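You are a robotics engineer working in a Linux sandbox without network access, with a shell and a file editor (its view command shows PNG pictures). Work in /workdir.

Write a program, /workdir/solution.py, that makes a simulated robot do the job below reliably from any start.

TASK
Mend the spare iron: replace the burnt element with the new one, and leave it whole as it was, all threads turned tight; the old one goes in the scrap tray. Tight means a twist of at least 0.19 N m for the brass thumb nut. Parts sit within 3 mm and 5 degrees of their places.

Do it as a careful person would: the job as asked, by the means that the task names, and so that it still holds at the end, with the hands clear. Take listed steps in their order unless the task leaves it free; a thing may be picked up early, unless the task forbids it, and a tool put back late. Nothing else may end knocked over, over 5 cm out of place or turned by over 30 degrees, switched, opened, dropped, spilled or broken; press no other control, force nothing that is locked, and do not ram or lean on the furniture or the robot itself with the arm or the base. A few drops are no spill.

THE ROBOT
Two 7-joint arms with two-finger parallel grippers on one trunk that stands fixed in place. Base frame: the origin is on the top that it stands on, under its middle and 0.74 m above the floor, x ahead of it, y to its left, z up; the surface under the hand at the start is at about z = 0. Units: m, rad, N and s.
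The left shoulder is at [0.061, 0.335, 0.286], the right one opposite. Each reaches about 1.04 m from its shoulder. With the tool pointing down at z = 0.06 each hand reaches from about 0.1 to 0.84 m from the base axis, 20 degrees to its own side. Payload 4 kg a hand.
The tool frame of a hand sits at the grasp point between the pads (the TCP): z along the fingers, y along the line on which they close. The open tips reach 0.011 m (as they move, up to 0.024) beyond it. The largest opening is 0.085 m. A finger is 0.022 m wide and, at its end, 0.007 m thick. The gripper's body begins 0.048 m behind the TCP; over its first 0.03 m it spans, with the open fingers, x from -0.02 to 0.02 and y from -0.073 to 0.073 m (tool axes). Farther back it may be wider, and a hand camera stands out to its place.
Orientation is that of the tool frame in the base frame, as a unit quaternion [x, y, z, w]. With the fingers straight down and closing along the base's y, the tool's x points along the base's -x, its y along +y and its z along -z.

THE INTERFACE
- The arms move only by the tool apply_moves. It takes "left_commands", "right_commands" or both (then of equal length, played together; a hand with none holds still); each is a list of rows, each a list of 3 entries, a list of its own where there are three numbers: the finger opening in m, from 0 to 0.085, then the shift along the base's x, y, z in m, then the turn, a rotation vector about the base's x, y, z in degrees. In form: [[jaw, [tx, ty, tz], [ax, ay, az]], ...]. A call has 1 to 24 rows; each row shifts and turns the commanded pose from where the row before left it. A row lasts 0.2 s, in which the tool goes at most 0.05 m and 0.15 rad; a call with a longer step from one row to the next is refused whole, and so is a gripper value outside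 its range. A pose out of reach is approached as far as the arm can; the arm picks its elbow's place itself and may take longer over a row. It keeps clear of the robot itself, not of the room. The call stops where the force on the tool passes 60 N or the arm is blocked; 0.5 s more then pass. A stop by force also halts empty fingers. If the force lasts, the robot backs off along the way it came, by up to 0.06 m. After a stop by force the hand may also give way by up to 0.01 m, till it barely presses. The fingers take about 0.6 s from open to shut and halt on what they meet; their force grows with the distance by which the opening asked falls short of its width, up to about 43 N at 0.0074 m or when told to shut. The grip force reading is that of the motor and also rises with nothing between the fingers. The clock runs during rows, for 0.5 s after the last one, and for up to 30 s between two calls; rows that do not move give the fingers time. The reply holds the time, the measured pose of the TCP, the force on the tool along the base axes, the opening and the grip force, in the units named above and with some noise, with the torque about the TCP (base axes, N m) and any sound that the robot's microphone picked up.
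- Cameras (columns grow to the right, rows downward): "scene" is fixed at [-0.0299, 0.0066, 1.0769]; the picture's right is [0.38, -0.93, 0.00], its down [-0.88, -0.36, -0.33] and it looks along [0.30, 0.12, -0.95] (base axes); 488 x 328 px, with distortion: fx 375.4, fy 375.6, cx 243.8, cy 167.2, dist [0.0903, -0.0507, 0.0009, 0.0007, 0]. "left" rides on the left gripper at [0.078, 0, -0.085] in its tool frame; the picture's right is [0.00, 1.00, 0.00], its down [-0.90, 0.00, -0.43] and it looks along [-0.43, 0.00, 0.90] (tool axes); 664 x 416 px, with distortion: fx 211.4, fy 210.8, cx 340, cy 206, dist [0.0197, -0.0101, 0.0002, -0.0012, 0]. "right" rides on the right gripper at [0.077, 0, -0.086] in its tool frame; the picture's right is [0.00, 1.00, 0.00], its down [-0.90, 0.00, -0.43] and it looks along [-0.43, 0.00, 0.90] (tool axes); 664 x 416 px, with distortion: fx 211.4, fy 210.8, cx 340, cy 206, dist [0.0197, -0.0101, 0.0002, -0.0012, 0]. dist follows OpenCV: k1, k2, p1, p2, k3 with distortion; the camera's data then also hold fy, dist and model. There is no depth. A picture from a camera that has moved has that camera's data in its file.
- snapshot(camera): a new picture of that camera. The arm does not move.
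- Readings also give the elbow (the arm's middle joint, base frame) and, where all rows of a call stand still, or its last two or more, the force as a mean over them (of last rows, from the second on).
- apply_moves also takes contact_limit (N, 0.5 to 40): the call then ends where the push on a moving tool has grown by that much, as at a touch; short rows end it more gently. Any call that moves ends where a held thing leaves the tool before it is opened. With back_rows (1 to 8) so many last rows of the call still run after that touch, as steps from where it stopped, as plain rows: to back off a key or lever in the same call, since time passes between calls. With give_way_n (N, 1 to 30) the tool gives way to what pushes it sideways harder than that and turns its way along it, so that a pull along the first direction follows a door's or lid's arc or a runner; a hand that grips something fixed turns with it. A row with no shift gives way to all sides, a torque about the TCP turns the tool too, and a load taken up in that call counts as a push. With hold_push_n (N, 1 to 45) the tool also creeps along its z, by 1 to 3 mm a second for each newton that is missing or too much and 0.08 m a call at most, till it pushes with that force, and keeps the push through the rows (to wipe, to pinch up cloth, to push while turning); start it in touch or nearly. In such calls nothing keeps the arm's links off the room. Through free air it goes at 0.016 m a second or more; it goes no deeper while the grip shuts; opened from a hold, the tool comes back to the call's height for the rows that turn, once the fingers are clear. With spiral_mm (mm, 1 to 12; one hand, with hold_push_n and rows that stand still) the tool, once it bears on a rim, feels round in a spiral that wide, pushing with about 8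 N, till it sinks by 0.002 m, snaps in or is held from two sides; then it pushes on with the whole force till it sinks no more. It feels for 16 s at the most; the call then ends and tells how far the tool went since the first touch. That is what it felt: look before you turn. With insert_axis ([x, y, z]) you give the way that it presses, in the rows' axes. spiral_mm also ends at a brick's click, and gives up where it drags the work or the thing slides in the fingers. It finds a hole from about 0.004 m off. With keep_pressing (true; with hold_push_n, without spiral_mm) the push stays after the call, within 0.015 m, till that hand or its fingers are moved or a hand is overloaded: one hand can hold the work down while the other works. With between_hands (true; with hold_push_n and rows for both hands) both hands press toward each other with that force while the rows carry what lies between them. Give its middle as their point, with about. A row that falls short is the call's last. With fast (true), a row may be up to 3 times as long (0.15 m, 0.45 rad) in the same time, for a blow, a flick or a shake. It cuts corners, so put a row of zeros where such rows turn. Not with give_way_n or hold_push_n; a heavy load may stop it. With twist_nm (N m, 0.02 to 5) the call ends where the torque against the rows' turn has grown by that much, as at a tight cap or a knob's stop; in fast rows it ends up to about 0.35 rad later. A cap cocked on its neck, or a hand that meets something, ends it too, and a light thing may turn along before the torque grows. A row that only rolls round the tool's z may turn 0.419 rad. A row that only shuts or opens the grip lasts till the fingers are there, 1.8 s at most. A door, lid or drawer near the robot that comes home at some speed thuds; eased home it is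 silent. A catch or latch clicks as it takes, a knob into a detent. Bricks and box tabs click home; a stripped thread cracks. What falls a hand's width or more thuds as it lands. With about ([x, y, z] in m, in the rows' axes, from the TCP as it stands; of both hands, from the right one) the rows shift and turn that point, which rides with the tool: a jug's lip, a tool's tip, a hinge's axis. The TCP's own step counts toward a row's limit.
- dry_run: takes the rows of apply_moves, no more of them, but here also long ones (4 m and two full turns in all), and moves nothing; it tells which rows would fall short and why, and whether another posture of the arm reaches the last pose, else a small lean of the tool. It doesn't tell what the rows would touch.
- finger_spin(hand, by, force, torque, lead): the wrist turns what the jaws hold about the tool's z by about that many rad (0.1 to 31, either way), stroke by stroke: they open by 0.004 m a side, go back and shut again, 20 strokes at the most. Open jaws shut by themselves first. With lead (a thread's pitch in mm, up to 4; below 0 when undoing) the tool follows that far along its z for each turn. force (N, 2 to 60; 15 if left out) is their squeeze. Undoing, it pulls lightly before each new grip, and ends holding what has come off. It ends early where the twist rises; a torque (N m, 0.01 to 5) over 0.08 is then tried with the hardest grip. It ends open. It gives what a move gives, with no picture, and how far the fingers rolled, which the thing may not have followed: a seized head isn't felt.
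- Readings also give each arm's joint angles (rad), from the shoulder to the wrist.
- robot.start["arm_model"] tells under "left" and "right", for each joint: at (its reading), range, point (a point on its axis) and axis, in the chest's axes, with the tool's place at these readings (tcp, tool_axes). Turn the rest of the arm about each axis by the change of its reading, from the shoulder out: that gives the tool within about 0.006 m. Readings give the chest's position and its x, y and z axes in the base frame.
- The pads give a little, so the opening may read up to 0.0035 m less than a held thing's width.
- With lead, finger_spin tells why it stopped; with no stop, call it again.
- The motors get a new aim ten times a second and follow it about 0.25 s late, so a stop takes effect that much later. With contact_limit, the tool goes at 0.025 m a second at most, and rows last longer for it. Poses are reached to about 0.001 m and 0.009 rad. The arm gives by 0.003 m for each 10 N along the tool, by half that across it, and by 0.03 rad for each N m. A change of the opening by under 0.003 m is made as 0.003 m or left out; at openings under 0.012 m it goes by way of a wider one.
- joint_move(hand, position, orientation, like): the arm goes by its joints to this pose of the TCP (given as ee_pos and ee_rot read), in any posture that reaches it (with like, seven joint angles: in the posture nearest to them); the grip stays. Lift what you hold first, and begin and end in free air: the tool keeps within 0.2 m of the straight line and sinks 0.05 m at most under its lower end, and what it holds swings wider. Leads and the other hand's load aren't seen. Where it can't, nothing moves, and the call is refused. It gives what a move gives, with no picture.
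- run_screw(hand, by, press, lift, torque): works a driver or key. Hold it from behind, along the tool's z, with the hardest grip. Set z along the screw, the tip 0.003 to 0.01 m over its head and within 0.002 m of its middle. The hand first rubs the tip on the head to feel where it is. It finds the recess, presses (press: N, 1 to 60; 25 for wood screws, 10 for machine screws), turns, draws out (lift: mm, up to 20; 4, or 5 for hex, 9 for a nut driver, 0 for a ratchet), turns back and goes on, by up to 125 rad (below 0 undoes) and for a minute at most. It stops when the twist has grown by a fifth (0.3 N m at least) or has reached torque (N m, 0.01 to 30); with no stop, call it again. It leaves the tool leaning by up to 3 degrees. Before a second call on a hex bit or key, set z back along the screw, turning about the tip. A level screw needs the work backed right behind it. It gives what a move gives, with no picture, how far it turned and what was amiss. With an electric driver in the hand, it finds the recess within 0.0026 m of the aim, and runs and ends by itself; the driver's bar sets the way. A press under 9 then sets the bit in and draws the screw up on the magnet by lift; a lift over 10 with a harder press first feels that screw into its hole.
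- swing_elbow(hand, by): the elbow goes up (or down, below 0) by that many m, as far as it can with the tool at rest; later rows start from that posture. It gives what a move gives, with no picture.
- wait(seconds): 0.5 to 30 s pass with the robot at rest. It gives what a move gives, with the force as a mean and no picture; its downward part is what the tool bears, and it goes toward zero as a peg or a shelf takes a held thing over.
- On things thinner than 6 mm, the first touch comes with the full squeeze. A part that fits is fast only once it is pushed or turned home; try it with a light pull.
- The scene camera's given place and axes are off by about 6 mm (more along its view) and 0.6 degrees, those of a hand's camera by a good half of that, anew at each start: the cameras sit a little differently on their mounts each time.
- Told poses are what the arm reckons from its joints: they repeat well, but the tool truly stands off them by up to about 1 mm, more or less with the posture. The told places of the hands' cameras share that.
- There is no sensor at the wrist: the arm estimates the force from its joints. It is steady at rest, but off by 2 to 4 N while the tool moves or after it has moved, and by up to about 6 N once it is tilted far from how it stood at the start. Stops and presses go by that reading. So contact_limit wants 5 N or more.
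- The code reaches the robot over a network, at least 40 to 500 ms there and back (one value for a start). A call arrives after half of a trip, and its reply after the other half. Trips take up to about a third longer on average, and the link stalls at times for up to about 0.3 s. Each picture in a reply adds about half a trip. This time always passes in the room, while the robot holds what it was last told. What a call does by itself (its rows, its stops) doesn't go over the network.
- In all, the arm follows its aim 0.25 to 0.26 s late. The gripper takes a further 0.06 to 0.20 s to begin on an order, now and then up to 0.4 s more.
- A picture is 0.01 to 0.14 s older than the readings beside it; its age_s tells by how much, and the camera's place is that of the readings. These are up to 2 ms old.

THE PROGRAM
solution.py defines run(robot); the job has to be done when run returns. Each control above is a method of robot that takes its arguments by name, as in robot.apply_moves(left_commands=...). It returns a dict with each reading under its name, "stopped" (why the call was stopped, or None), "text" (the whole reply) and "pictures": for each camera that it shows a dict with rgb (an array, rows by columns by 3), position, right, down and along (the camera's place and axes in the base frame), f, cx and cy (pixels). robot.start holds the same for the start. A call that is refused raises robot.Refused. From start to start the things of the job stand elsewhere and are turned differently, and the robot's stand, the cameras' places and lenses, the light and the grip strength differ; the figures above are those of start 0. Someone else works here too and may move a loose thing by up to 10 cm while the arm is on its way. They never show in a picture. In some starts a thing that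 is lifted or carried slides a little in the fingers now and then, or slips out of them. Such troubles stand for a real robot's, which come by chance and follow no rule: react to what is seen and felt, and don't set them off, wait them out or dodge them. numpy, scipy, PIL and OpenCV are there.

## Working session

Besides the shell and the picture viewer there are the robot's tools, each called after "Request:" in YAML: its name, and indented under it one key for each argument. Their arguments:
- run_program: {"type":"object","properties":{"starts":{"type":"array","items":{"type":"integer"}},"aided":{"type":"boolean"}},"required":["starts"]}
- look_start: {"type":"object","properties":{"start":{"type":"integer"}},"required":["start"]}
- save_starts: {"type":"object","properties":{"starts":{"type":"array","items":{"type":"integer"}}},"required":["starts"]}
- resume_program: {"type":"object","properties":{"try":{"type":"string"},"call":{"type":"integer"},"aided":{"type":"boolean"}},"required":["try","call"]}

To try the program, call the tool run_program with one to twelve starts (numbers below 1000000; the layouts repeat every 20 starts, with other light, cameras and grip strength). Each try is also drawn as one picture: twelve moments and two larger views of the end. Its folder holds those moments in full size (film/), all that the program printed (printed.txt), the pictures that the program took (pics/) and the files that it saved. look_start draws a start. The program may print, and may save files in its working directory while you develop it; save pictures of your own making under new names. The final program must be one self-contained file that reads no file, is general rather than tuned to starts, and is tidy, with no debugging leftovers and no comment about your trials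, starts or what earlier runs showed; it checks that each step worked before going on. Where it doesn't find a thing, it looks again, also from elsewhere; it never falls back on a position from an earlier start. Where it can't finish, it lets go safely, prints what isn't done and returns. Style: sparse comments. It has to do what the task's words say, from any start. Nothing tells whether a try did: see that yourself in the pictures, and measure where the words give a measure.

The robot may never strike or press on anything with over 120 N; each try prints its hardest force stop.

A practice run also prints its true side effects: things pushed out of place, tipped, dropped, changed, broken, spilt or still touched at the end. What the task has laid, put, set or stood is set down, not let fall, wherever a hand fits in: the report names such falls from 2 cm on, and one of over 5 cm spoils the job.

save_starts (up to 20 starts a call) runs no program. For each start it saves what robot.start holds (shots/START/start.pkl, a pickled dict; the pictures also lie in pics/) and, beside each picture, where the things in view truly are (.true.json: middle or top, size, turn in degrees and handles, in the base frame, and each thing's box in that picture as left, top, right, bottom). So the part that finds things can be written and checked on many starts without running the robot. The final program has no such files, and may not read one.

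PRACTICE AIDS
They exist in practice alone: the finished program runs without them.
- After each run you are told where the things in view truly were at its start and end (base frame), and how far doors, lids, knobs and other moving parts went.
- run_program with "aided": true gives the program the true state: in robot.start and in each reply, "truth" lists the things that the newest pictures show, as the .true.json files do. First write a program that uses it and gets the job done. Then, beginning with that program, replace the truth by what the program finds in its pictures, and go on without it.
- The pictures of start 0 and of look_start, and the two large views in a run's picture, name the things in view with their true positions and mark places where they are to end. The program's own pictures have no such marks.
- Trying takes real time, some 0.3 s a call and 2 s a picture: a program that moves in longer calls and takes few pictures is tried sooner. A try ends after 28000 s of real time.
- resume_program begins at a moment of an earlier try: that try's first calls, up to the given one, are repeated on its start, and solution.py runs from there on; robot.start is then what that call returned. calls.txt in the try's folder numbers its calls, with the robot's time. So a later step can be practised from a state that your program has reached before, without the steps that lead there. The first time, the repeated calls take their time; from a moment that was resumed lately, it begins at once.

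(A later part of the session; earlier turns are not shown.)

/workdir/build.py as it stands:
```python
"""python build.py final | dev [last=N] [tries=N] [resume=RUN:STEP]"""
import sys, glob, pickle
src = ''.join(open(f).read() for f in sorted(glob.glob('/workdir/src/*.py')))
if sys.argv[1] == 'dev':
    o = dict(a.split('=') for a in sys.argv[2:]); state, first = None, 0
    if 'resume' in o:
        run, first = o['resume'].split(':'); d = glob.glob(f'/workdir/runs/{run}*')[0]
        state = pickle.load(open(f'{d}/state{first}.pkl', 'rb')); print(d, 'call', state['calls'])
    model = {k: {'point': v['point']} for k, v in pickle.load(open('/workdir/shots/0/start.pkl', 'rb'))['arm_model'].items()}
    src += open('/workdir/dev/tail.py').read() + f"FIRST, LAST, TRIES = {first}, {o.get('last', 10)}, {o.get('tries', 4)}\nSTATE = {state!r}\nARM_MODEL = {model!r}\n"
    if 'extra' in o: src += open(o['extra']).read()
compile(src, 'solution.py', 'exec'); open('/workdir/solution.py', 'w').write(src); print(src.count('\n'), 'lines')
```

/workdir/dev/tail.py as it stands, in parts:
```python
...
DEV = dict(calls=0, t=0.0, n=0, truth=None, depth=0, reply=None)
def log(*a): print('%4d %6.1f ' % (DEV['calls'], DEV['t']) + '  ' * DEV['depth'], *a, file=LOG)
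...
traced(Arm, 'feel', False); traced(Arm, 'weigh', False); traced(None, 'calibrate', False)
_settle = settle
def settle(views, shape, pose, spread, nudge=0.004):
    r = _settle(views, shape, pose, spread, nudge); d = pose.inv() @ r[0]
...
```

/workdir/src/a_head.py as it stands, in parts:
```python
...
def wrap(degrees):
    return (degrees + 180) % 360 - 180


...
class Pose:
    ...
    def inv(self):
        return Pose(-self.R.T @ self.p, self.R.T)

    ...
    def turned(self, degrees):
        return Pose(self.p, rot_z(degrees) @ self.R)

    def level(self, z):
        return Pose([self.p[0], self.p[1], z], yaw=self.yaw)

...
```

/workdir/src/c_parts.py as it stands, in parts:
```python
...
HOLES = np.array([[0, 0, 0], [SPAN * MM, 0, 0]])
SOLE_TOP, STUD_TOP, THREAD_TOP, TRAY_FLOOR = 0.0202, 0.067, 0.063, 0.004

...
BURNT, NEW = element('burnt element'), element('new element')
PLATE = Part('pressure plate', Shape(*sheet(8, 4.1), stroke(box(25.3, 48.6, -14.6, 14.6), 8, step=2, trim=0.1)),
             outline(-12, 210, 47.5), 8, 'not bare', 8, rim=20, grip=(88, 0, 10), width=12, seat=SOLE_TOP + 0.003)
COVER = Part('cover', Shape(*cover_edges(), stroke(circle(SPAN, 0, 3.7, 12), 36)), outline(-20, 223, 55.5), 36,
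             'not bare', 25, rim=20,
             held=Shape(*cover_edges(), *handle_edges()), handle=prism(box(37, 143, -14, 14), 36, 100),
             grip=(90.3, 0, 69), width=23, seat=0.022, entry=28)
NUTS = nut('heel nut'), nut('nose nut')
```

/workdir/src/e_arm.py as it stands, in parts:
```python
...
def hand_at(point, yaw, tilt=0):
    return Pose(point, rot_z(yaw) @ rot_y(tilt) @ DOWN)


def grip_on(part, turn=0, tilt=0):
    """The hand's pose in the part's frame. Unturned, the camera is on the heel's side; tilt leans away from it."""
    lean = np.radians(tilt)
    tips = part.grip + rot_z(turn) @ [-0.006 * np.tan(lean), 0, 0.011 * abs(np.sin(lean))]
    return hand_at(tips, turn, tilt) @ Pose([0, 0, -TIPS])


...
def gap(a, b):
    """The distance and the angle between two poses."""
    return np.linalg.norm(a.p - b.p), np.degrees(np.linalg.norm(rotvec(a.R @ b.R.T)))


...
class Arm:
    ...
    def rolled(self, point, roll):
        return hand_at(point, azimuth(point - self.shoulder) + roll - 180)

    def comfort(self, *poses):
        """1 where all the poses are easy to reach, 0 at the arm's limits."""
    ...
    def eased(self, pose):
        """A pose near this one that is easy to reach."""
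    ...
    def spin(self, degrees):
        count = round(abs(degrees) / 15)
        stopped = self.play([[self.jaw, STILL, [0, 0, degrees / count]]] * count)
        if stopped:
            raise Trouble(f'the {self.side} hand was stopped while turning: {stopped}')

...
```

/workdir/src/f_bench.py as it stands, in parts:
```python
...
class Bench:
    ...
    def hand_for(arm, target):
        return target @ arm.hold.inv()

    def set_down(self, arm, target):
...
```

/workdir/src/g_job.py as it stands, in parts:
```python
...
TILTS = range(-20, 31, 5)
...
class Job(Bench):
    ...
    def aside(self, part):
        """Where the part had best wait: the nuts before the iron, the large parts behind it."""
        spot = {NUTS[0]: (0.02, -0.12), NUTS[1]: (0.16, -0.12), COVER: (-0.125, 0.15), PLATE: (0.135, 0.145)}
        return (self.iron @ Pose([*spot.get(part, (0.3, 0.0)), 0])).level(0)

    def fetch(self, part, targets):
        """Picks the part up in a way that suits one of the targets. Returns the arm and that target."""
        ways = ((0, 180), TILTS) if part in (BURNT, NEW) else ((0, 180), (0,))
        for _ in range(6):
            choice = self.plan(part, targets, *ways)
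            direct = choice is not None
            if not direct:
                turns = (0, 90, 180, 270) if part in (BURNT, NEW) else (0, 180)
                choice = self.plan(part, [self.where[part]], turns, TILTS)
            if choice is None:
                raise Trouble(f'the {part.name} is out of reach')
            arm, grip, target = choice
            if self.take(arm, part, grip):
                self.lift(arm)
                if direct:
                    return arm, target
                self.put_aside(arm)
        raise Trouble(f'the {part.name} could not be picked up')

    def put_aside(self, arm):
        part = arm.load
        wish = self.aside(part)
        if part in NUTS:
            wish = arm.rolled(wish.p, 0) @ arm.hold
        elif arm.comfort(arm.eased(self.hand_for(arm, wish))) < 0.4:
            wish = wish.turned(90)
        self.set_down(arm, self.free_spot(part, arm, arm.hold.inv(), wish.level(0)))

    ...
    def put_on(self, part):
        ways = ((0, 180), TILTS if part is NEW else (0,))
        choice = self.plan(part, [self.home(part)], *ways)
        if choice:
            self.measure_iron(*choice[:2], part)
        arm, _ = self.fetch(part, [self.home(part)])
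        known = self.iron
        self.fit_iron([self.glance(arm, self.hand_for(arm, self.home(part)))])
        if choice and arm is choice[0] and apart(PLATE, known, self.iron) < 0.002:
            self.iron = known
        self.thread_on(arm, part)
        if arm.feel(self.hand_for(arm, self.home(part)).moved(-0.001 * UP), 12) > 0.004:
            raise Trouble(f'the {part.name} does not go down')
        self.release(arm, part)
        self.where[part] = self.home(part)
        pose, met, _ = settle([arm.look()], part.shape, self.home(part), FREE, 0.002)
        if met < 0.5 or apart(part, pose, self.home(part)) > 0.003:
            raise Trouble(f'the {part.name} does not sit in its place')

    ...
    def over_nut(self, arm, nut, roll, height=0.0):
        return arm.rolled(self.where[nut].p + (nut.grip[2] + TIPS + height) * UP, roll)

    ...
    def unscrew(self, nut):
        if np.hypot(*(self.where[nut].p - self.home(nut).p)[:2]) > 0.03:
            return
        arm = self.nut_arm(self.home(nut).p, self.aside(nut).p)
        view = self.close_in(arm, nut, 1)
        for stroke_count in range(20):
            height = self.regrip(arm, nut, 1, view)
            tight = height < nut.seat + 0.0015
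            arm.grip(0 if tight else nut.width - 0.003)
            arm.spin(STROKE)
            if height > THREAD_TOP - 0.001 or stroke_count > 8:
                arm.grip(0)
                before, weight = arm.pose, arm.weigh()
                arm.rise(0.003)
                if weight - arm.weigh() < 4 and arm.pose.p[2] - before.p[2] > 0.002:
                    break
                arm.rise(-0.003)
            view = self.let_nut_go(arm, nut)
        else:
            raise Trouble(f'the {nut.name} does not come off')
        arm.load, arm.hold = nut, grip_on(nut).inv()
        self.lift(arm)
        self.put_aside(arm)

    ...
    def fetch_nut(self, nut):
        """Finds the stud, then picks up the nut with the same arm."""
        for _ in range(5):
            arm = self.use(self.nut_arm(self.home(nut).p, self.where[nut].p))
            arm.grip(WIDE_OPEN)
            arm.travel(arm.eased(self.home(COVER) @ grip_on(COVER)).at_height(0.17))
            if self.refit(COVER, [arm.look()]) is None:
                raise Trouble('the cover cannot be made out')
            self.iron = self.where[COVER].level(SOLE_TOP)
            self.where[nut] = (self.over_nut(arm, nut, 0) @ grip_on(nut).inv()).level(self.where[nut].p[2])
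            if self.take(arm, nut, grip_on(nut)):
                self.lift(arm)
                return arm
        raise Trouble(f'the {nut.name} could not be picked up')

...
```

View /workdir/v/a.png

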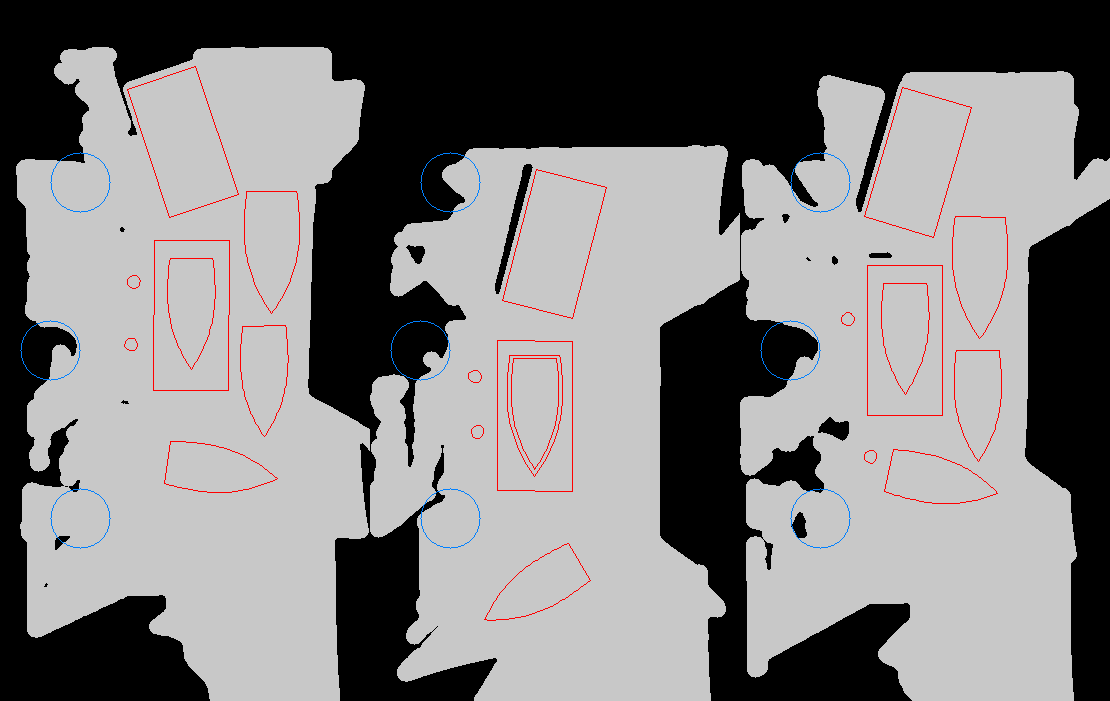

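View /workdir/runs/019_start7/film.png

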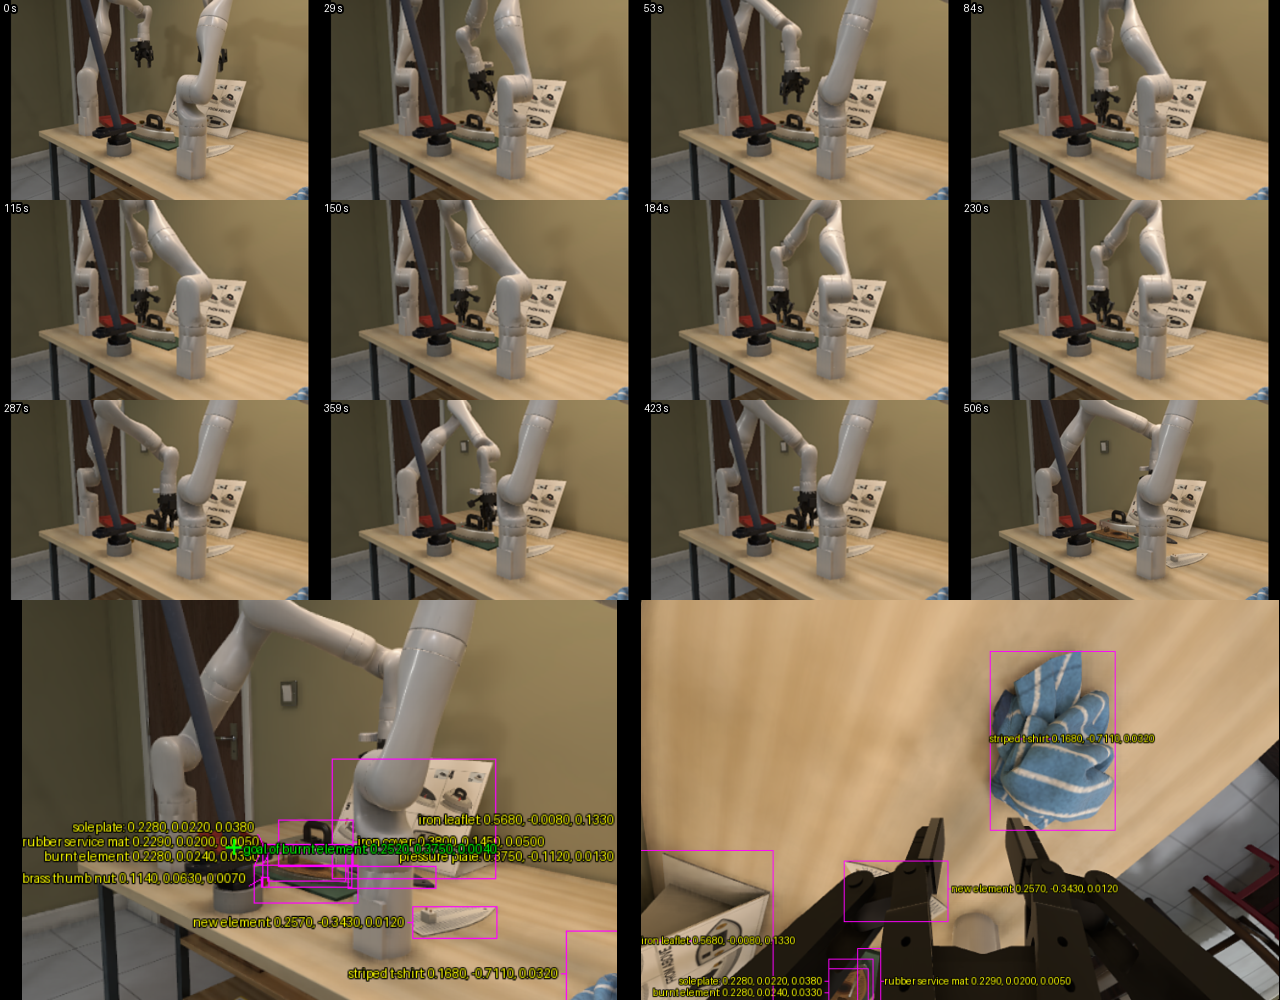

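```bash
cd /workdir && python - <<'EOF'
s=open('src/g_job.py').read()
s=s.replace('''        """Where the part had best wait: the nuts before the iron, the large parts behind it."""
        spot = {NUTS[0]: (0.02, -0.12), NUTS[1]: (0.16, -0.12), COVER: (-0.125, 0.15), PLATE: (0.135, 0.145)}
        return (self.iron @ Pose([*spot.get(part, (0.3, 0.0)), 0])).level(0)
''','''        """Where the part had best wait: the nuts on the mat beside the nose, the large parts behind the iron."""
        spot = {NUTS[0]: (0.228, 0.05), NUTS[1]: (0.228, -0.05), COVER: (-0.125, 0.15), PLATE: (0.135, 0.145)}
        return (self.iron @ Pose([*spot.get(part, (0.3, 0.0)), 0])).level(MAT_TOP if part in NUTS else 0)

    def nut_aside(self, part):
        """The hand's pose on the waiting nut: the fingers close along the iron, the camera faces the robot."""
        return hand_at(self.where[part].p, 180)
''')
s=s.replace('''    def nut_aside(self, part):
        """The hand's pose on the waiting nut: the fingers close along the iron, the camera faces the robot."""
        return hand_at(self.where[part].p, 180)

''','')
s=s.replace("ways = ((0, 180), TILTS) if part in (BURNT, NEW) else ((0, 180), (0,))","ways = ((0, 180), TILTS) if part in (BURNT, NEW) else ()")
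s=s.replace("ways = ((0, 180), TILTS if part is NEW else (0,))","ways = ((0, 180), TILTS) if part is NEW else ()")
s=s.replace('''        if part in NUTS:
            wish = arm.rolled(wish.p, 0) @ arm.hold
        elif arm.comfort(arm.eased(self.hand_for(arm, wish))) < 0.4:
            wish = wish.turned(90)
''','''        if part in NUTS:
            return self.set_down(arm, Pose(wish.p, yaw=(hand_at(wish.p, 180) @ arm.hold).yaw))
        if arm.comfort(arm.eased(self.hand_for(arm, wish))) < 0.4:
            wish = wish.turned(90)
''')
s=s.replace("            self.where[nut] = (self.over_nut(arm, nut, 0) @ grip_on(nut).inv()).level(self.where[nut].p[2])\n","            self.where[nut] = Pose(self.where[nut].p, yaw=180)\n")
s=s.replace("if height > THREAD_TOP - 0.001 or stroke_count > 8:","if height > THREAD_TOP - 0.0002 or stroke_count >= 8:")
open('src/g_job.py','w').write(s)
s=open('src/c_parts.py').read()
s=s.replace("SOLE_TOP, STUD_TOP, THREAD_TOP, TRAY_FLOOR = 0.0202, 0.067, 0.063, 0.004","TRAY_FLOOR, MAT_TOP, SOLE_TOP, THREAD_TOP, STUD_TOP = 0.004, 0.009, 0.0202, 0.063, 0.067")
open('src/c_parts.py','w').write(s)
s=open('src/e_arm.py').read()
s=s.replace("count = round(abs(degrees) / 15)","count = int(abs(degrees) / 23) + 1")
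open('src/e_arm.py','w').write(s)
s=open('dev/tail.py').read()
s=s.replace("_settle = settle\n","""_reach, _go, _spin = Arm.reach, Arm.go, Arm.spin
def go(self, target, step=0.04):
    _go(self, target, step); RES.append('(%.1f %.1f %.1f a%.1f)' % (*(self.pose.p - target.p) * 1e3, gap(self.pose, target)[1]))
def reach(self, target, *a):
    del RES[:]; RES.append('(%.1f %.1f %.1f a%.1f)' % (*(self.pose.p - target.p) * 1e3, gap(self.pose, target)[1]))
    try: _reach(self, target, *a)
    finally:
        if len(RES) > 1: log('reach', *a, *RES, 'F', self.force.round(0))
def spin(self, d):
    b = self.pose; _spin(self, d); log('spin %.0f' % d, 'got %.1f' % wrap(self.pose.yaw - b.yaw - d), 'drift', ((self.pose.p - b.p) * 1e3).round(1), 'F', self.force.round(0), 'T', DEV['reply'][self.side + '_ft_torque'], 'w', self.width)
Arm.reach, Arm.go, Arm.spin, RES = reach, go, spin, []
_settle = settle
""")
open('dev/tail.py','w').write(s)
EOF
python build.py dev last=10 tries=1
```

```text
1400 lines
```

Request:
run_program:
  starts: [0,2,7]
  aided: true

```text
start 0: the program ran to its end; ended at 740 s after 452 calls; force stops 0; side effects: none; picture: runs/020_start0/film.png
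truly, at the start (base frame, m): new element middle [0.344, -0.241, 0.012], turned -9.0 degrees; iron cover middle [0.28, 0.072, 0.072], turned -90.0 degrees; brass thumb nut middle [0.28, 0.173, 0.064], turned -90.0 degrees; brass thumb nut middle [0.28, -0.008, 0.064], turned -90.0 degrees; scrap tray top [0.261, 0.416, 0.004], turned -71.0 degrees; iron leaflet middle [0.615, 0.121, 0.133], turned -92.0 degrees; scrap tray middle [0.261, 0.416, 0.014], turned -71.0 degrees; rubber service mat middle [0.28, 0.07, 0.005], turned -90.0 degrees; soleplate middle [0.28, 0.072, 0.038], turned -90.0 degrees
truly, at the end (base frame, m): new element middle [0.263, 0.42, 0.016], turned -71.0 degrees; pressure plate middle [0.426, -0.062, 0.016], turned -90.0 degrees; iron cover middle [0.441, 0.195, 0.05], turned -90.0 degrees; brass thumb nut middle [0.331, -0.056, 0.016], turned -105.0 degrees; brass thumb nut middle [0.232, -0.056, 0.016], turned -106.0 degrees; burnt element middle [0.425, -0.06, 0.012], turned -91.0 degrees; scrap tray top [0.261, 0.416, 0.004], turned -71.0 degrees; striped t-shirt middle [0.218, -0.661, 0.032], its own corners (two of the hem, then the upper outer ends) [[0.139, -0.665, 0.001], [0.211, -0.657, 0.001], [0.267, -0.759, 0.001], [0.163, -0.584, 0.001]], the middle of its top edge [0.302, -0.683, 0.005], 20% lying open; scrap tray middle [0.261, 0.416, 0.014], turned -71.0 degrees
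Trying to fit the new element: the new element is nowhere to be seen.
step 6 FAILED t 735.1 calls 450
Not done: fit the new element; fit the pressure plate; fit the cover; screw the heel nut on tight; screw the nose nut on tight

start 2: the program ran to its end; ended at 95 s after 45 calls; force stops 0; side effects: none; picture: runs/020_start2/film.png
truly, at the start (base frame, m): new element middle [0.224, -0.479, 0.012], turned -149.0 degrees; iron cover middle [0.23, -0.128, 0.072], turned -90.0 degrees; brass thumb nut middle [0.23, -0.027, 0.064], turned -90.0 degrees; brass thumb nut middle [0.23, -0.208, 0.064], turned -90.0 degrees; scrap tray top [0.266, 0.213, 0.004], turned -104.0 degrees; iron leaflet middle [0.574, -0.162, 0.133], turned -90.0 degrees; soleplate middle [0.23, -0.128, 0.038], turned -90.0 degrees; rubber service mat middle [0.23, -0.13, 0.005], turned -90.0 degrees
truly, at the end (base frame, m): new element middle [0.224, -0.479, 0.012], turned -149.0 degrees; iron cover middle [0.229, -0.129, 0.072], turned -90.0 degrees; brass thumb nut middle [0.23, -0.028, 0.064], turned 177.0 degrees; brass thumb nut middle [0.23, -0.209, 0.064], turned -89.0 degrees; scrap tray top [0.266, 0.213, 0.004], turned -104.0 degrees; soleplate middle [0.23, -0.129, 0.038], turned -90.0 degrees; rubber service mat middle [0.23, -0.13, 0.005], turned -90.0 degrees; striped t-shirt middle [0.168, -0.861, 0.032], its own corners (two of the hem, then the upper outer ends) [[0.089, -0.865, 0.001], [0.161, -0.857, 0.001], [0.217, -0.959, 0.001], [0.113, -0.784, 0.001]], the middle of its top edge [0.252, -0.883, 0.005], 20% lying open; scrap tray middle [0.266, 0.213, 0.014], turned -104.0 degrees; iron leaflet middle [0.574, -0.162, 0.133], turned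 -90.0 degrees
Trying to take the heel nut off: the heel nut is not on its stud.
step 1 FAILED t 91.3 calls 43
Not done: take the heel nut off; take the nose nut off; take the cover off; take the pressure plate off; put the burnt element in the scrap tray; fit the new element; fit the pressure plate; fit the cover; screw the heel nut on tight; screw the nose nut on tight

start 7: the program ran to its end; ended at 553 s after 353 calls; force stops 0; side effects: none; picture: runs/020_start7/film.png
truly, at the start (base frame, m): new element middle [0.306, -0.262, 0.012], turned -12.0 degrees; iron cover middle [0.23, 0.022, 0.072], turned -90.0 degrees; brass thumb nut middle [0.23, 0.123, 0.064], turned -90.0 degrees; brass thumb nut middle [0.23, -0.058, 0.064], turned -90.0 degrees; scrap tray top [0.252, 0.375, 0.004], turned -107.0 degrees; iron leaflet middle [0.568, -0.008, 0.133], turned -91.0 degrees; scrap tray middle [0.252, 0.375, 0.014], turned -107.0 degrees; rubber service mat middle [0.23, 0.02, 0.005], turned -90.0 degrees; soleplate middle [0.23, 0.022, 0.038], turned -90.0 degrees
truly, at the end (base frame, m): new element middle [0.306, -0.262, 0.012], turned -12.0 degrees; pressure plate middle [0.376, -0.112, 0.013], turned -90.0 degrees; iron cover middle [0.381, 0.146, 0.05], turned -90.0 degrees; brass thumb nut middle [0.278, -0.105, 0.016], turned 72.0 degrees; brass thumb nut middle [0.18, -0.106, 0.016], turned 105.0 degrees; burnt element middle [0.253, 0.376, 0.016], turned 73.0 degrees; scrap tray top [0.252, 0.375, 0.004], turned -107.0 degrees; soleplate middle [0.229, 0.021, 0.038], turned -90.0 degrees; rubber service mat middle [0.229, 0.02, 0.005], turned -90.0 degrees; striped t-shirt middle [0.168, -0.711, 0.032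], its own corners (two of the hem, then the upper outer ends) [[0.089, -0.715, 0.001], [0.161, -0.707, 0.001], [0.218, -0.809, 0.001], [0.114, -0.634, 0.001]], the middle of its top edge [0.252, -0.733, 0.005], 20% lying open; iron leaflet middle [0.596, -0.027, 0.133], turned -89.0 degrees; scrap tray middle [0.252, 0.375, 0.014], turned -107.0 degrees
Trying to fit the new element: the soleplate cannot be made out.
step 6 FAILED t 549.8 calls 351
Not done: fit the new element; fit the pressure plate; fit the cover; screw the heel nut on tight; screw the nose nut on tight
```

```bash
cd /workdir; sed -n '/===== 5/,$p' runs/020_start0/log.txt | grep -v "  T " | grep -v " reach " | cut -c1-210 | head -120
```

```text
 345  542.0  ===== 5 put the burnt element in the scrap tray
 349  549.7  look 69 left (348.0 453.5 199.9 y179.89 t0.41) w 0.0853 F [-0.2 -0.3  0. ]
 349  549.7  settle [v69] scrap tray (264.3 417.4 -0.0 y108.68 t0.00) d [-0.1  0.4 -0. ] [0.   0.   0.08] met 1.00 vis 0.59
 349  549.7  plan burnt element [(296.0 323.6 4.0 y108.68 t0.00) (232.6 511.2 4.0 y-71.32 t0.00)] [0 180] range(-20, 31, 5) -> [right (32.4 0.0 30.5 y-0.00 t15.00) (296.0 323.6 4.0 y108.68 t0.00)]
 349  549.7  take right burnt element (32.4 0.0 30.5 y-0.00 t15.00)
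 354  563.3    !! swing_elbow {'hand': 'right', 'by': 0.016113449302492366} 
 356  564.5    look 70 right (281.6 139.7 101.0 y-89.66 t14.79) w 0.0463 F [0.5 0.9 0.4]
 356  564.5    settle [v70] burnt element (289.4 171.1 20.2 y-90.73 t0.00) d [ 1.   7.6 -0. ] [-0.   -0.   -0.72] met 0.17 vis 0.85
 356  564.5    settle [v70] burnt element (278.0 173.7 34.1 y-89.23 t2.31) d [-1.7 -3.7 13.9] [0.95 2.11 0.8 ] met 0.20 vis 0.85
 357  566.3    search burnt element
 360  571.8      look 71 right (281.2 73.3 200.0 y179.88 t0.32) w 0.0853 F [2.5 1.  0.6]
 360  571.8        settle [v71] burnt element (-44.4 54.1 0.0 y-97.77 t0.00) d [ 1.6 -6.4  0. ] [-0.   -0.    2.23] met 0.15 vis 0.44
 360  571.8        settle [v71] burnt element (245.9 -226.1 -0.0 y-8.44 t0.00) d [ 5.7  1.9 -0. ] [ 0.   -0.   -0.44] met 0.83 vis 0.82
 360  571.8        settle [v71] burnt element (-120.5 -405.8 -0.0 y35.07 t0.00) d [-0.3  5.6 -0. ] [ 0.   -0.   -0.93] met 0.07 vis 0.41
 360  571.8        settle [v71] burnt element (391.3 -235.9 -0.0 y-179.33 t0.00) d [ 6.4 -1.6 -0. ] [-0.   -0.   -3.33] met 0.40 vis 0.82
 360  571.8        settle [v71] burnt element (8.0 -276.9 0.0 y-125.33 t0.00) d [-2.5  0.2  0. ] [-0.    0.   -1.33] met 0.11 vis 0.44
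 360  571.8        settle [v71] burnt element (388.2 -258.9 -0.0 y162.88 t0.00) d [ 8.5  5.3 -0. ] [-0.   -0.    2.88] met 0.37 vis 0.82
 360  571.8      pick_out burnt element [v71] -> False
 365  578.2      look 72 right (330.2 99.7 199.4 y179.66 t0.26) w 0.0853 F [1.5 2.8 1. ]
 365  578.2        settle [v71] burnt element (245.9 -226.1 -0.0 y-8.45 t0.00) d [-2.8 -2.3 -0. ] [ 0.   -0.   -0.45] met 0.83 vis 0.82
 365  578.2        settle [v72] burnt element (427.6 30.0 0.0 y-90.33 t0.00) d [-12.9   3.4   0. ] [-0.    0.   -2.33] met 0.28 vis 0.91
 365  578.2        settle [v71] burnt element (-44.7 54.1 -0.0 y-98.01 t0.00) d [ 1.1 -3.8 -0. ] [-0.   -0.    1.99] met 0.15 vis 0.43
 365  578.2        settle [v72] burnt element (424.7 40.2 -0.0 y-84.24 t0.00) d [ 3.1 -2.4 -0. ] [-0.   -0.   -0.24] met 0.09 vis 0.90
 365  578.2        settle [v71] burnt element (391.4 -236.0 -0.0 y-179.51 t0.00) d [ 9.3 -1.7 -0. ] [ 0.   -0.   -3.51] met 0.42 vis 0.82
 365  578.2        settle [v71] burnt element (-120.5 -405.8 -0.0 y35.07 t0.00) d [-0.3  5.6 -0. ] [ 0.   -0.   -0.93] met 0.07 vis 0.41
 365  578.2      pick_out burnt element [v71 v72] -> False
 368  583.6      look 73 right (329.5 -100.2 200.1 y-179.88 t0.49) w 0.0853 F [1.  2.9 1.9]
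 368  583.6        settle [v73] burnt element (120.9 -642.7 -0.0 y31.99 t0.00) d [ 2.4  0.5 -0. ] [ 0.   -0.   -0.01] met 0.19 vis 0.74
 368  583.6        settle [v73] burnt element (137.8 -670.6 0.0 y59.31 t0.00) d [ 2.  -1.4  0. ] [-0.    0.   -0.69] met 0.22 vis 0.65
 368  583.6        settle [v73] burnt element (122.4 -607.6 0.0 y6.45 t0.00) d [-3.5  1.6  0. ] [-0.    0.   -1.55] met 0.25 vis 0.59
 368  583.6        settle [v73] burnt element (246.0 -226.1 -0.0 y-8.44 t0.00) d [ 3.6 -4.4 -0. ] [ 0.   -0.   -0.44] met 0.84 vis 0.83
 368  583.6        settle [v73] burnt element (156.6 -672.3 -0.0 y85.55 t0.00) d [ 9.4 -1.9 -0. ] [0.   0.   1.55] met 0.17 vis 0.69
 368  583.6        settle [v73] burnt element (427.8 34.6 0.0 y-90.53 t0.00) d [-2.5  3.3  0. ] [ 0.    0.   -2.53] met 0.23 vis 0.97
 368  583.6      pick_out burnt element [v71 v72 v73] -> True
 368  583.6  plan burnt element [(296.0 323.6 4.0 y108.68 t0.00) (232.6 511.2 4.0 y-71.32 t0.00)] [0 180] range(-20, 31, 5) -> [left (32.4 0.0 30.5 y-0.00 t15.00) (232.6 511.2 4.0 y-71.32 t0.00)]
 368  583.6  take left burnt element (32.4 0.0 30.5 y-0.00 t15.00)
 373  602.6    !! swing_elbow {'hand': 'left', 'by': 0.02630834293644635} 
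 375  603.9    look 74 left (277.6 -231.3 80.7 y-8.30 t15.08) w 0.0463 F [ 0.2 -0.3  0.5]
 375  603.9    settle [v74] burnt element (248.2 -227.8 -0.0 y-8.53 t0.00) d [ 2.4 -1.4 -0. ] [ 0.   -0.   -0.09] met 0.86 vis 0.85
 376  607.5    feel left (280.2 -232.7 30.5 y-8.53 t15.00) -> 0.0000
 381  611.3    look 75 left (280.0 -233.2 31.2 y-8.82 t14.77) w 0.0463 F [0.1 0.  1.1]
 381  611.3    settle [v75] burnt element (248.3 -227.9 -0.0 y-8.53 t0.00) d [ 0.1 -0.  -0. ] [ 0. -0.  0.] met 0.79 vis 0.77
 383  613.1    look 76 left (279.9 -233.1 31.0 y-8.71 t14.77) w 0.0239 F [0.2 0.2 1.1]
 383  613.1  lift left
 384  614.7    feel left (279.9 -233.1 43.0 y-8.71 t14.77) 20 -> 0.0000
 386  616.4    look 77 left (280.4 -233.5 70.9 y-8.71 t14.66) w 0.0239 F [-0.1 -0.8  0.7]
 386  616.4    settle [v77] burnt element (248.0 -229.4 40.5 y-8.39 t0.07) d [-0.4  0.3  0.6] [ 0.04 -0.05 -0.01] met 0.83 vis 0.50
 389  628.2  !! swing_elbow {'hand': 'left', 'by': 0.021834800287310885} 
 390  628.2  look 78 left (373.2 481.0 179.9 y-71.62 t14.65) w 0.0239 F [-0.2 -0.7 -0.2]
 390  628.2  settle [v78] scrap tray (263.6 419.8 -0.0 y108.85 t0.00) d [ 2.5 -0.2 -0. ] [-0.   -0.    0.17] met 1.00 vis 0.41
 390  628.2  set_down left (231.6 513.5 4.0 y-71.15 t0.00)
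 393  631.6    look 79 left (243.6 482.6 74.4 y-71.70 t14.82) w 0.0239 F [ 0.3 -0.4 -1.6]
 393  631.6    settle [v79] burnt element (233.8 513.7 44.1 y-71.48 t0.33) d [-0.1  1.2  0.2] [-0.05  0.17 -0.1 ] met 0.86 vis 0.50
 398  637.3    feel left (241.7 482.5 33.6 y-71.37 t14.88) -> 0.0000
 398  637.3    release left burnt element
 401  639.7    look 80 left (240.9 482.3 84.5 y-71.53 t15.22) w 0.0379 F [ 0.6 -1.1 -0.3]
 401  639.7    settle [v80] burnt element (231.4 514.1 4.0 y-71.34 t0.00) d [-0.6 -0.   0. ] [ 0.    0.   -0.19] met 0.87 vis 0.83
 401  639.7  ===== 6 fit the new element
 401  639.7  plan new element [(281.7 172.1 20.2 y-90.01 t0.00)] [0 180] range(-20, 31, 5) -> [left (37.0 0.0 28.5 y-0.00 t0.00) (281.7 172.1 20.2 y-90.01 t0.00)]
 401  639.7  measure_iron left (37.0 0.0 28.5 y-0.00 t0.00) new element
 405  646.8    look 81 left (281.7 82.4 170.2 y-89.92 t0.16) w 0.0853 F [ 0.8 -0.2 -0.1]
 407  648.2    look 82 left (281.6 82.5 109.2 y-89.92 t0.11) w 0.0853 F [0.1 0.1 0.6]
 407  648.2    settle [v81 v82] sole (282.8 173.1 20.2 y-89.86 t0.00) d [-1.   1.1  0. ] [-0.   -0.    0.14] met 0.72 vis 1.00
 407  648.2  plan new element [(282.8 173.1 20.2 y-89.86 t0.00)] [0 180] range(-20, 31, 5) -> [left (37.0 0.0 28.5 y-0.00 t0.00) (282.8 173.1 20.2 y-89.86 t0.00)]
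 407  648.2  take left new element (37.0 0.0 28.5 y-0.00 t0.00)
 411  660.9    !! swing_elbow {'hand': 'left', 'by': 0.04239713169474213} 
 413  662.2    look 83 left (282.3 -231.8 78.5 y-8.49 t0.11) w 0.0461 F [ 0.8  0.1 -0.4]
 413  662.2    settle [v83] new element (246.0 -227.1 -0.0 y-7.96 t0.00) d [ 0.3 -1.2 -0. ] [ 0.   -0.    0.41] met 0.09 vis 0.83
 413  662.2    settle [v83] new element (246.4 -227.3 0.4 y-8.00 t1.90) d [ 0.7 -1.3  0.4] [1.89 0.16 0.37] met 0.10 vis 0.83
 414  664.2    search new element
 417  675.0      !! swing_elbow {'hand': 'left', 'by': 0.017655015660386297} 
 423  683.0      look 84 right (358.4 -236.2 199.6 y-180.00 t0.36) w 0.0853 F [-1.   0.1  0. ]
 423  683.0        settle [v84] new element (129.8 -643.5 -0.0 y34.43 t0.00) d [-0.6  1.5 -0. ] [ 0.   -0.    2.43] met 0.25 vis 0.81
 423  683.0        settle [v84] new element (420.6 17.8 0.0 y-85.11 t0.00) d [  8.7 -13.7   0. ] [-0.    0.    6.89] met 0.16 vis 0.83
 423  683.0        settle [v84] new element (118.9 -602.6 0.0 y2.61 t0.00) d [-6.4 -0.3  0. ] [ 0.    0.   -1.39] met 0.29 vis 0.79
 423  683.0        settle [v84] new element (407.7 -129.7 -0.0 y71.19 t0.00) d [ 3.7  3.  -0. ] [ 0.   -0.   -0.81] met 0.09 vis 0.86
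 423  683.0        settle [v84] new element (430.3 55.7 -0.0 y-83.82 t0.00) d [ 0.2  3.6 -0. ] [-0.   -0.    0.18] met 0.14 vis 0.82
 423  683.0        settle [v84] new element (131.2 -666.2 -0.0 y53.74 t0.00) d [ 3.1  3.9 -0. ] [-0.   -0.   -2.26] met 0.23 vis 0.79
 423  683.0      pick_out new element [v84] -> False
 427  688.9      look 85 right (373.5 -329.8 199.8 y-179.89 t0.36) w 0.0853 F [-0.5  0.2  0.8]
 427  688.9        settle [v84] new element (129.8 -643.5 -0.0 y34.43 t0.00) d [-0.6  1.5 -0. ] [ 0.   -0.    2.43] met 0.25 vis 0.81
 427  688.9        settle [v84] new element (420.6 17.8 0.0 y-85.11 t0.00) d [  8.7 -13.7   0. ] [-0.    0.    6.89] met 0.16 vis 0.83
 427  688.9        settle [v84] new element (430.3 55.7 -0.0 y-83.82 t0.00) d [ 0.2  3.6 -0. ] [-0.   -0.    0.18] met 0.14 vis 0.82
 427  688.9        settle [v84] new element (118.9 -602.6 0.0 y2.61 t0.00) d [-6.4 -0.3  0. ] [ 0.    0.   -1.39] met 0.29 vis 0.79
 427  688.9        settle [v84] new element (407.7 -129.7 -0.0 y71.19 t0.00) d [ 3.7  3.  -0. ] [ 0.   -0.   -0.81] met 0.09 vis 0.86
 427  688.9        settle [v84] new element (144.2 -675.1 -0.0 y66.06 t0.00) d [ 2.2  1.7 -0. ] [ 0.   -0.   -1.94] met 0.21 vis 0.78
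 427  688.9      pick_out new element [v84 v85] -> False
 430  695.3      look 86 right (329.5 -100.2 200.2 y-180.00 t0.23) w 0.0853 F [-0.7 -0.8  0.2]
 430  695.3        settle [v84] new element (116.6 -616.1 -0.0 y15.34 t0.00) d [ 0.5  3.1 -0. ] [-0.   -0.   -0.66] met 0.22 vis 0.79
 430  695.3        settle [v84] new element (132.7 -659.1 -0.0 y44.70 t0.00) d [ 1.8  0.6 -0. ] [ 0.  -0.   0.7] met 0.26 vis 0.78
 430  695.3        settle [v84] new element (255.0 -654.1 -0.0 y135.61 t0.00) d [ 5.6  0.4 -0. ] [ 0.   -0.   -0.39] met 0.21 vis 0.77
 430  695.3        settle [v86] new element (427.6 34.8 0.0 y-90.53 t0.00) d [ 0.3 -3.9  0. ] [0.   0.   1.47] met 0.23 vis 0.97
 430  695.3        settle [v86] new element (430.6 15.5 0.0 y-95.10 t0.00) d [-1.2 -7.9  0. ] [0.  0.  0.9] met 0.20 vis 0.97
 430  695.3        settle [v86] new element (400.4 -132.9 0.0 y68.02 t0.00) d [2.2 7.1 0. ] [ 0.   -0.   -3.98] met 0.16 vis 0.97
 430  695.3      pick_out new element [v84 v85 v86] -> False
 433  702.2      look 87 right (330.3 100.1 199.7 y-180.00 t0.41) w 0.0853 F [1.4 0.  1.3]
 433  702.2        settle [v84] new element (116.6 -616.1 -0.0 y15.34 t0.00) d [ 0.5  3.1 -0. ] [-0.   -0.   -0.66] met 0.22 vis 0.79
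 433  702.2        settle [v86] new element (427.6 34.8 0.0 y-90.53 t0.00) d [ 0.3 -3.9  0. ] [0.   0.   1.47] met 0.23 vis 0.97
 433  702.2        settle [v84] new element (132.7 -659.1 -0.0 y44.70 t0.00) d [ 1.8  0.6 -0. ] [ 0.  -0.   0.7] met 0.26 vis 0.78
 433  702.2        settle [v84] new element (255.0 -654.1 -0.0 y135.61 t0.00) d [ 5.6  0.4 -0. ] [ 0.   -0.   -0.39] met 0.21 vis 0.77
 433  702.2        settle [v86] new element (430.6 15.5 0.0 y-95.10 t0.00) d [-1.2 -7.9  0. ] [0.  0.  0.9] met 0.20 vis 0.97
 433  702.2        settle [v86] new element (400.5 -147.4 -0.0 y71.43 t0.00) d [-8.8  3.4 -0. ] [ 0.   -0.   -0.57] met 0.14 vis 0.97
 433  702.2      pick_out new element [v84 v85 v86 v87] -> False
 439  715.4      look 88 right (260.0 -599.8 200.0 y-179.89 t0.36) w 0.0853 F [-0.2  0.9  1.7]
 439  715.4        settle [v86] new element (427.6 34.8 0.0 y-90.53 t0.00) d [ 0.3 -3.9  0. ] [0.   0.   1.47] met 0.23 vis 0.97
 439  715.4        settle [v88] new element (119.4 -618.9 0.0 y14.56 t0.00) d [-0.4  0.5  0. ] [-0.    0.   -1.44] met 0.13 vis 0.87
 439  715.4        settle [v86] new element (430.6 15.5 0.0 y-95.10 t0.00) d [-1.2 -7.9  0. ] [0.  0.  0.9] met 0.20 vis 0.97
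 439  715.4        settle [v88] new element (268.8 -668.6 0.0 y133.06 t0.00) d [-14.4   1.2   0. ] [-0.    0.   -2.94] met 0.19 vis 0.87
 439  715.4        settle [v86] new element (400.5 -147.4 -0.0 y71.43 t0.00) d [-8.8  3.4 -0. ] [ 0.   -0.   -0.57] met 0.14 vis 0.97
 439  715.4        settle [v86] new element (445.3 -124.7 -0.0 y104.70 t0.00) d [ 1.7 -2.8 -0. ] [ 0.  -0.   0.7] met 0.13 vis 0.97
 439  715.4      pick_out new element [v84 v85 v86 v87 v88] -> False
 447  728.9      look 89 left (373.9 330.7 199.8 y180.00 t0.36) w 0.0853 F [ 0.  -0.4 -0.1]
 447  728.9        settle [v86] new element (427.6 34.8 0.0 y-90.53 t0.00) d [ 0.3 -3.9  0. ] [0.   0.   1.47] met 0.23 vis 0.97
 447  728.9        settle [v88] new element (119.4 -618.9 0.0 y14.56 t0.00) d [-0.4  0.5  0. ] [-0.    0.   -1.44] met 0.13 vis 0.87
 447  728.9        settle [v86] new element (430.6 15.5 0.0 y-95.10 t0.00) d [-1.2 -7.9  0. ] [0.  0.  0.9] met 0.20 vis 0.97
 447  728.9        settle [v88] new element (268.8 -668.6 0.0 y133.06 t0.00) d [-14.4   1.2   0. ] [-0.    0.   -2.94] met 0.19 vis 0.87
 447  728.9        settle [v86] new element (400.5 -147.4 -0.0 y71.43 t0.00) d [-8.8  3.4 -0. ] [ 0.   -0.   -0.57] met 0.14 vis 0.97
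 447  728.9        settle [v84] new element (566.0 114.7 0.0 y-100.30 t0.00) d [-0.3  0.7  0. ] [-0.  -0.  -0.3] met 0.07 vis 0.21
 447  728.9      pick_out new element [v84 v85 v86 v87 v88 v89] -> False
 450  735.1      look 90 left (259.8 599.9 200.4 y-180.00 t0.11) w 0.0853 F [ 0.2 -0.8  0.4]
```

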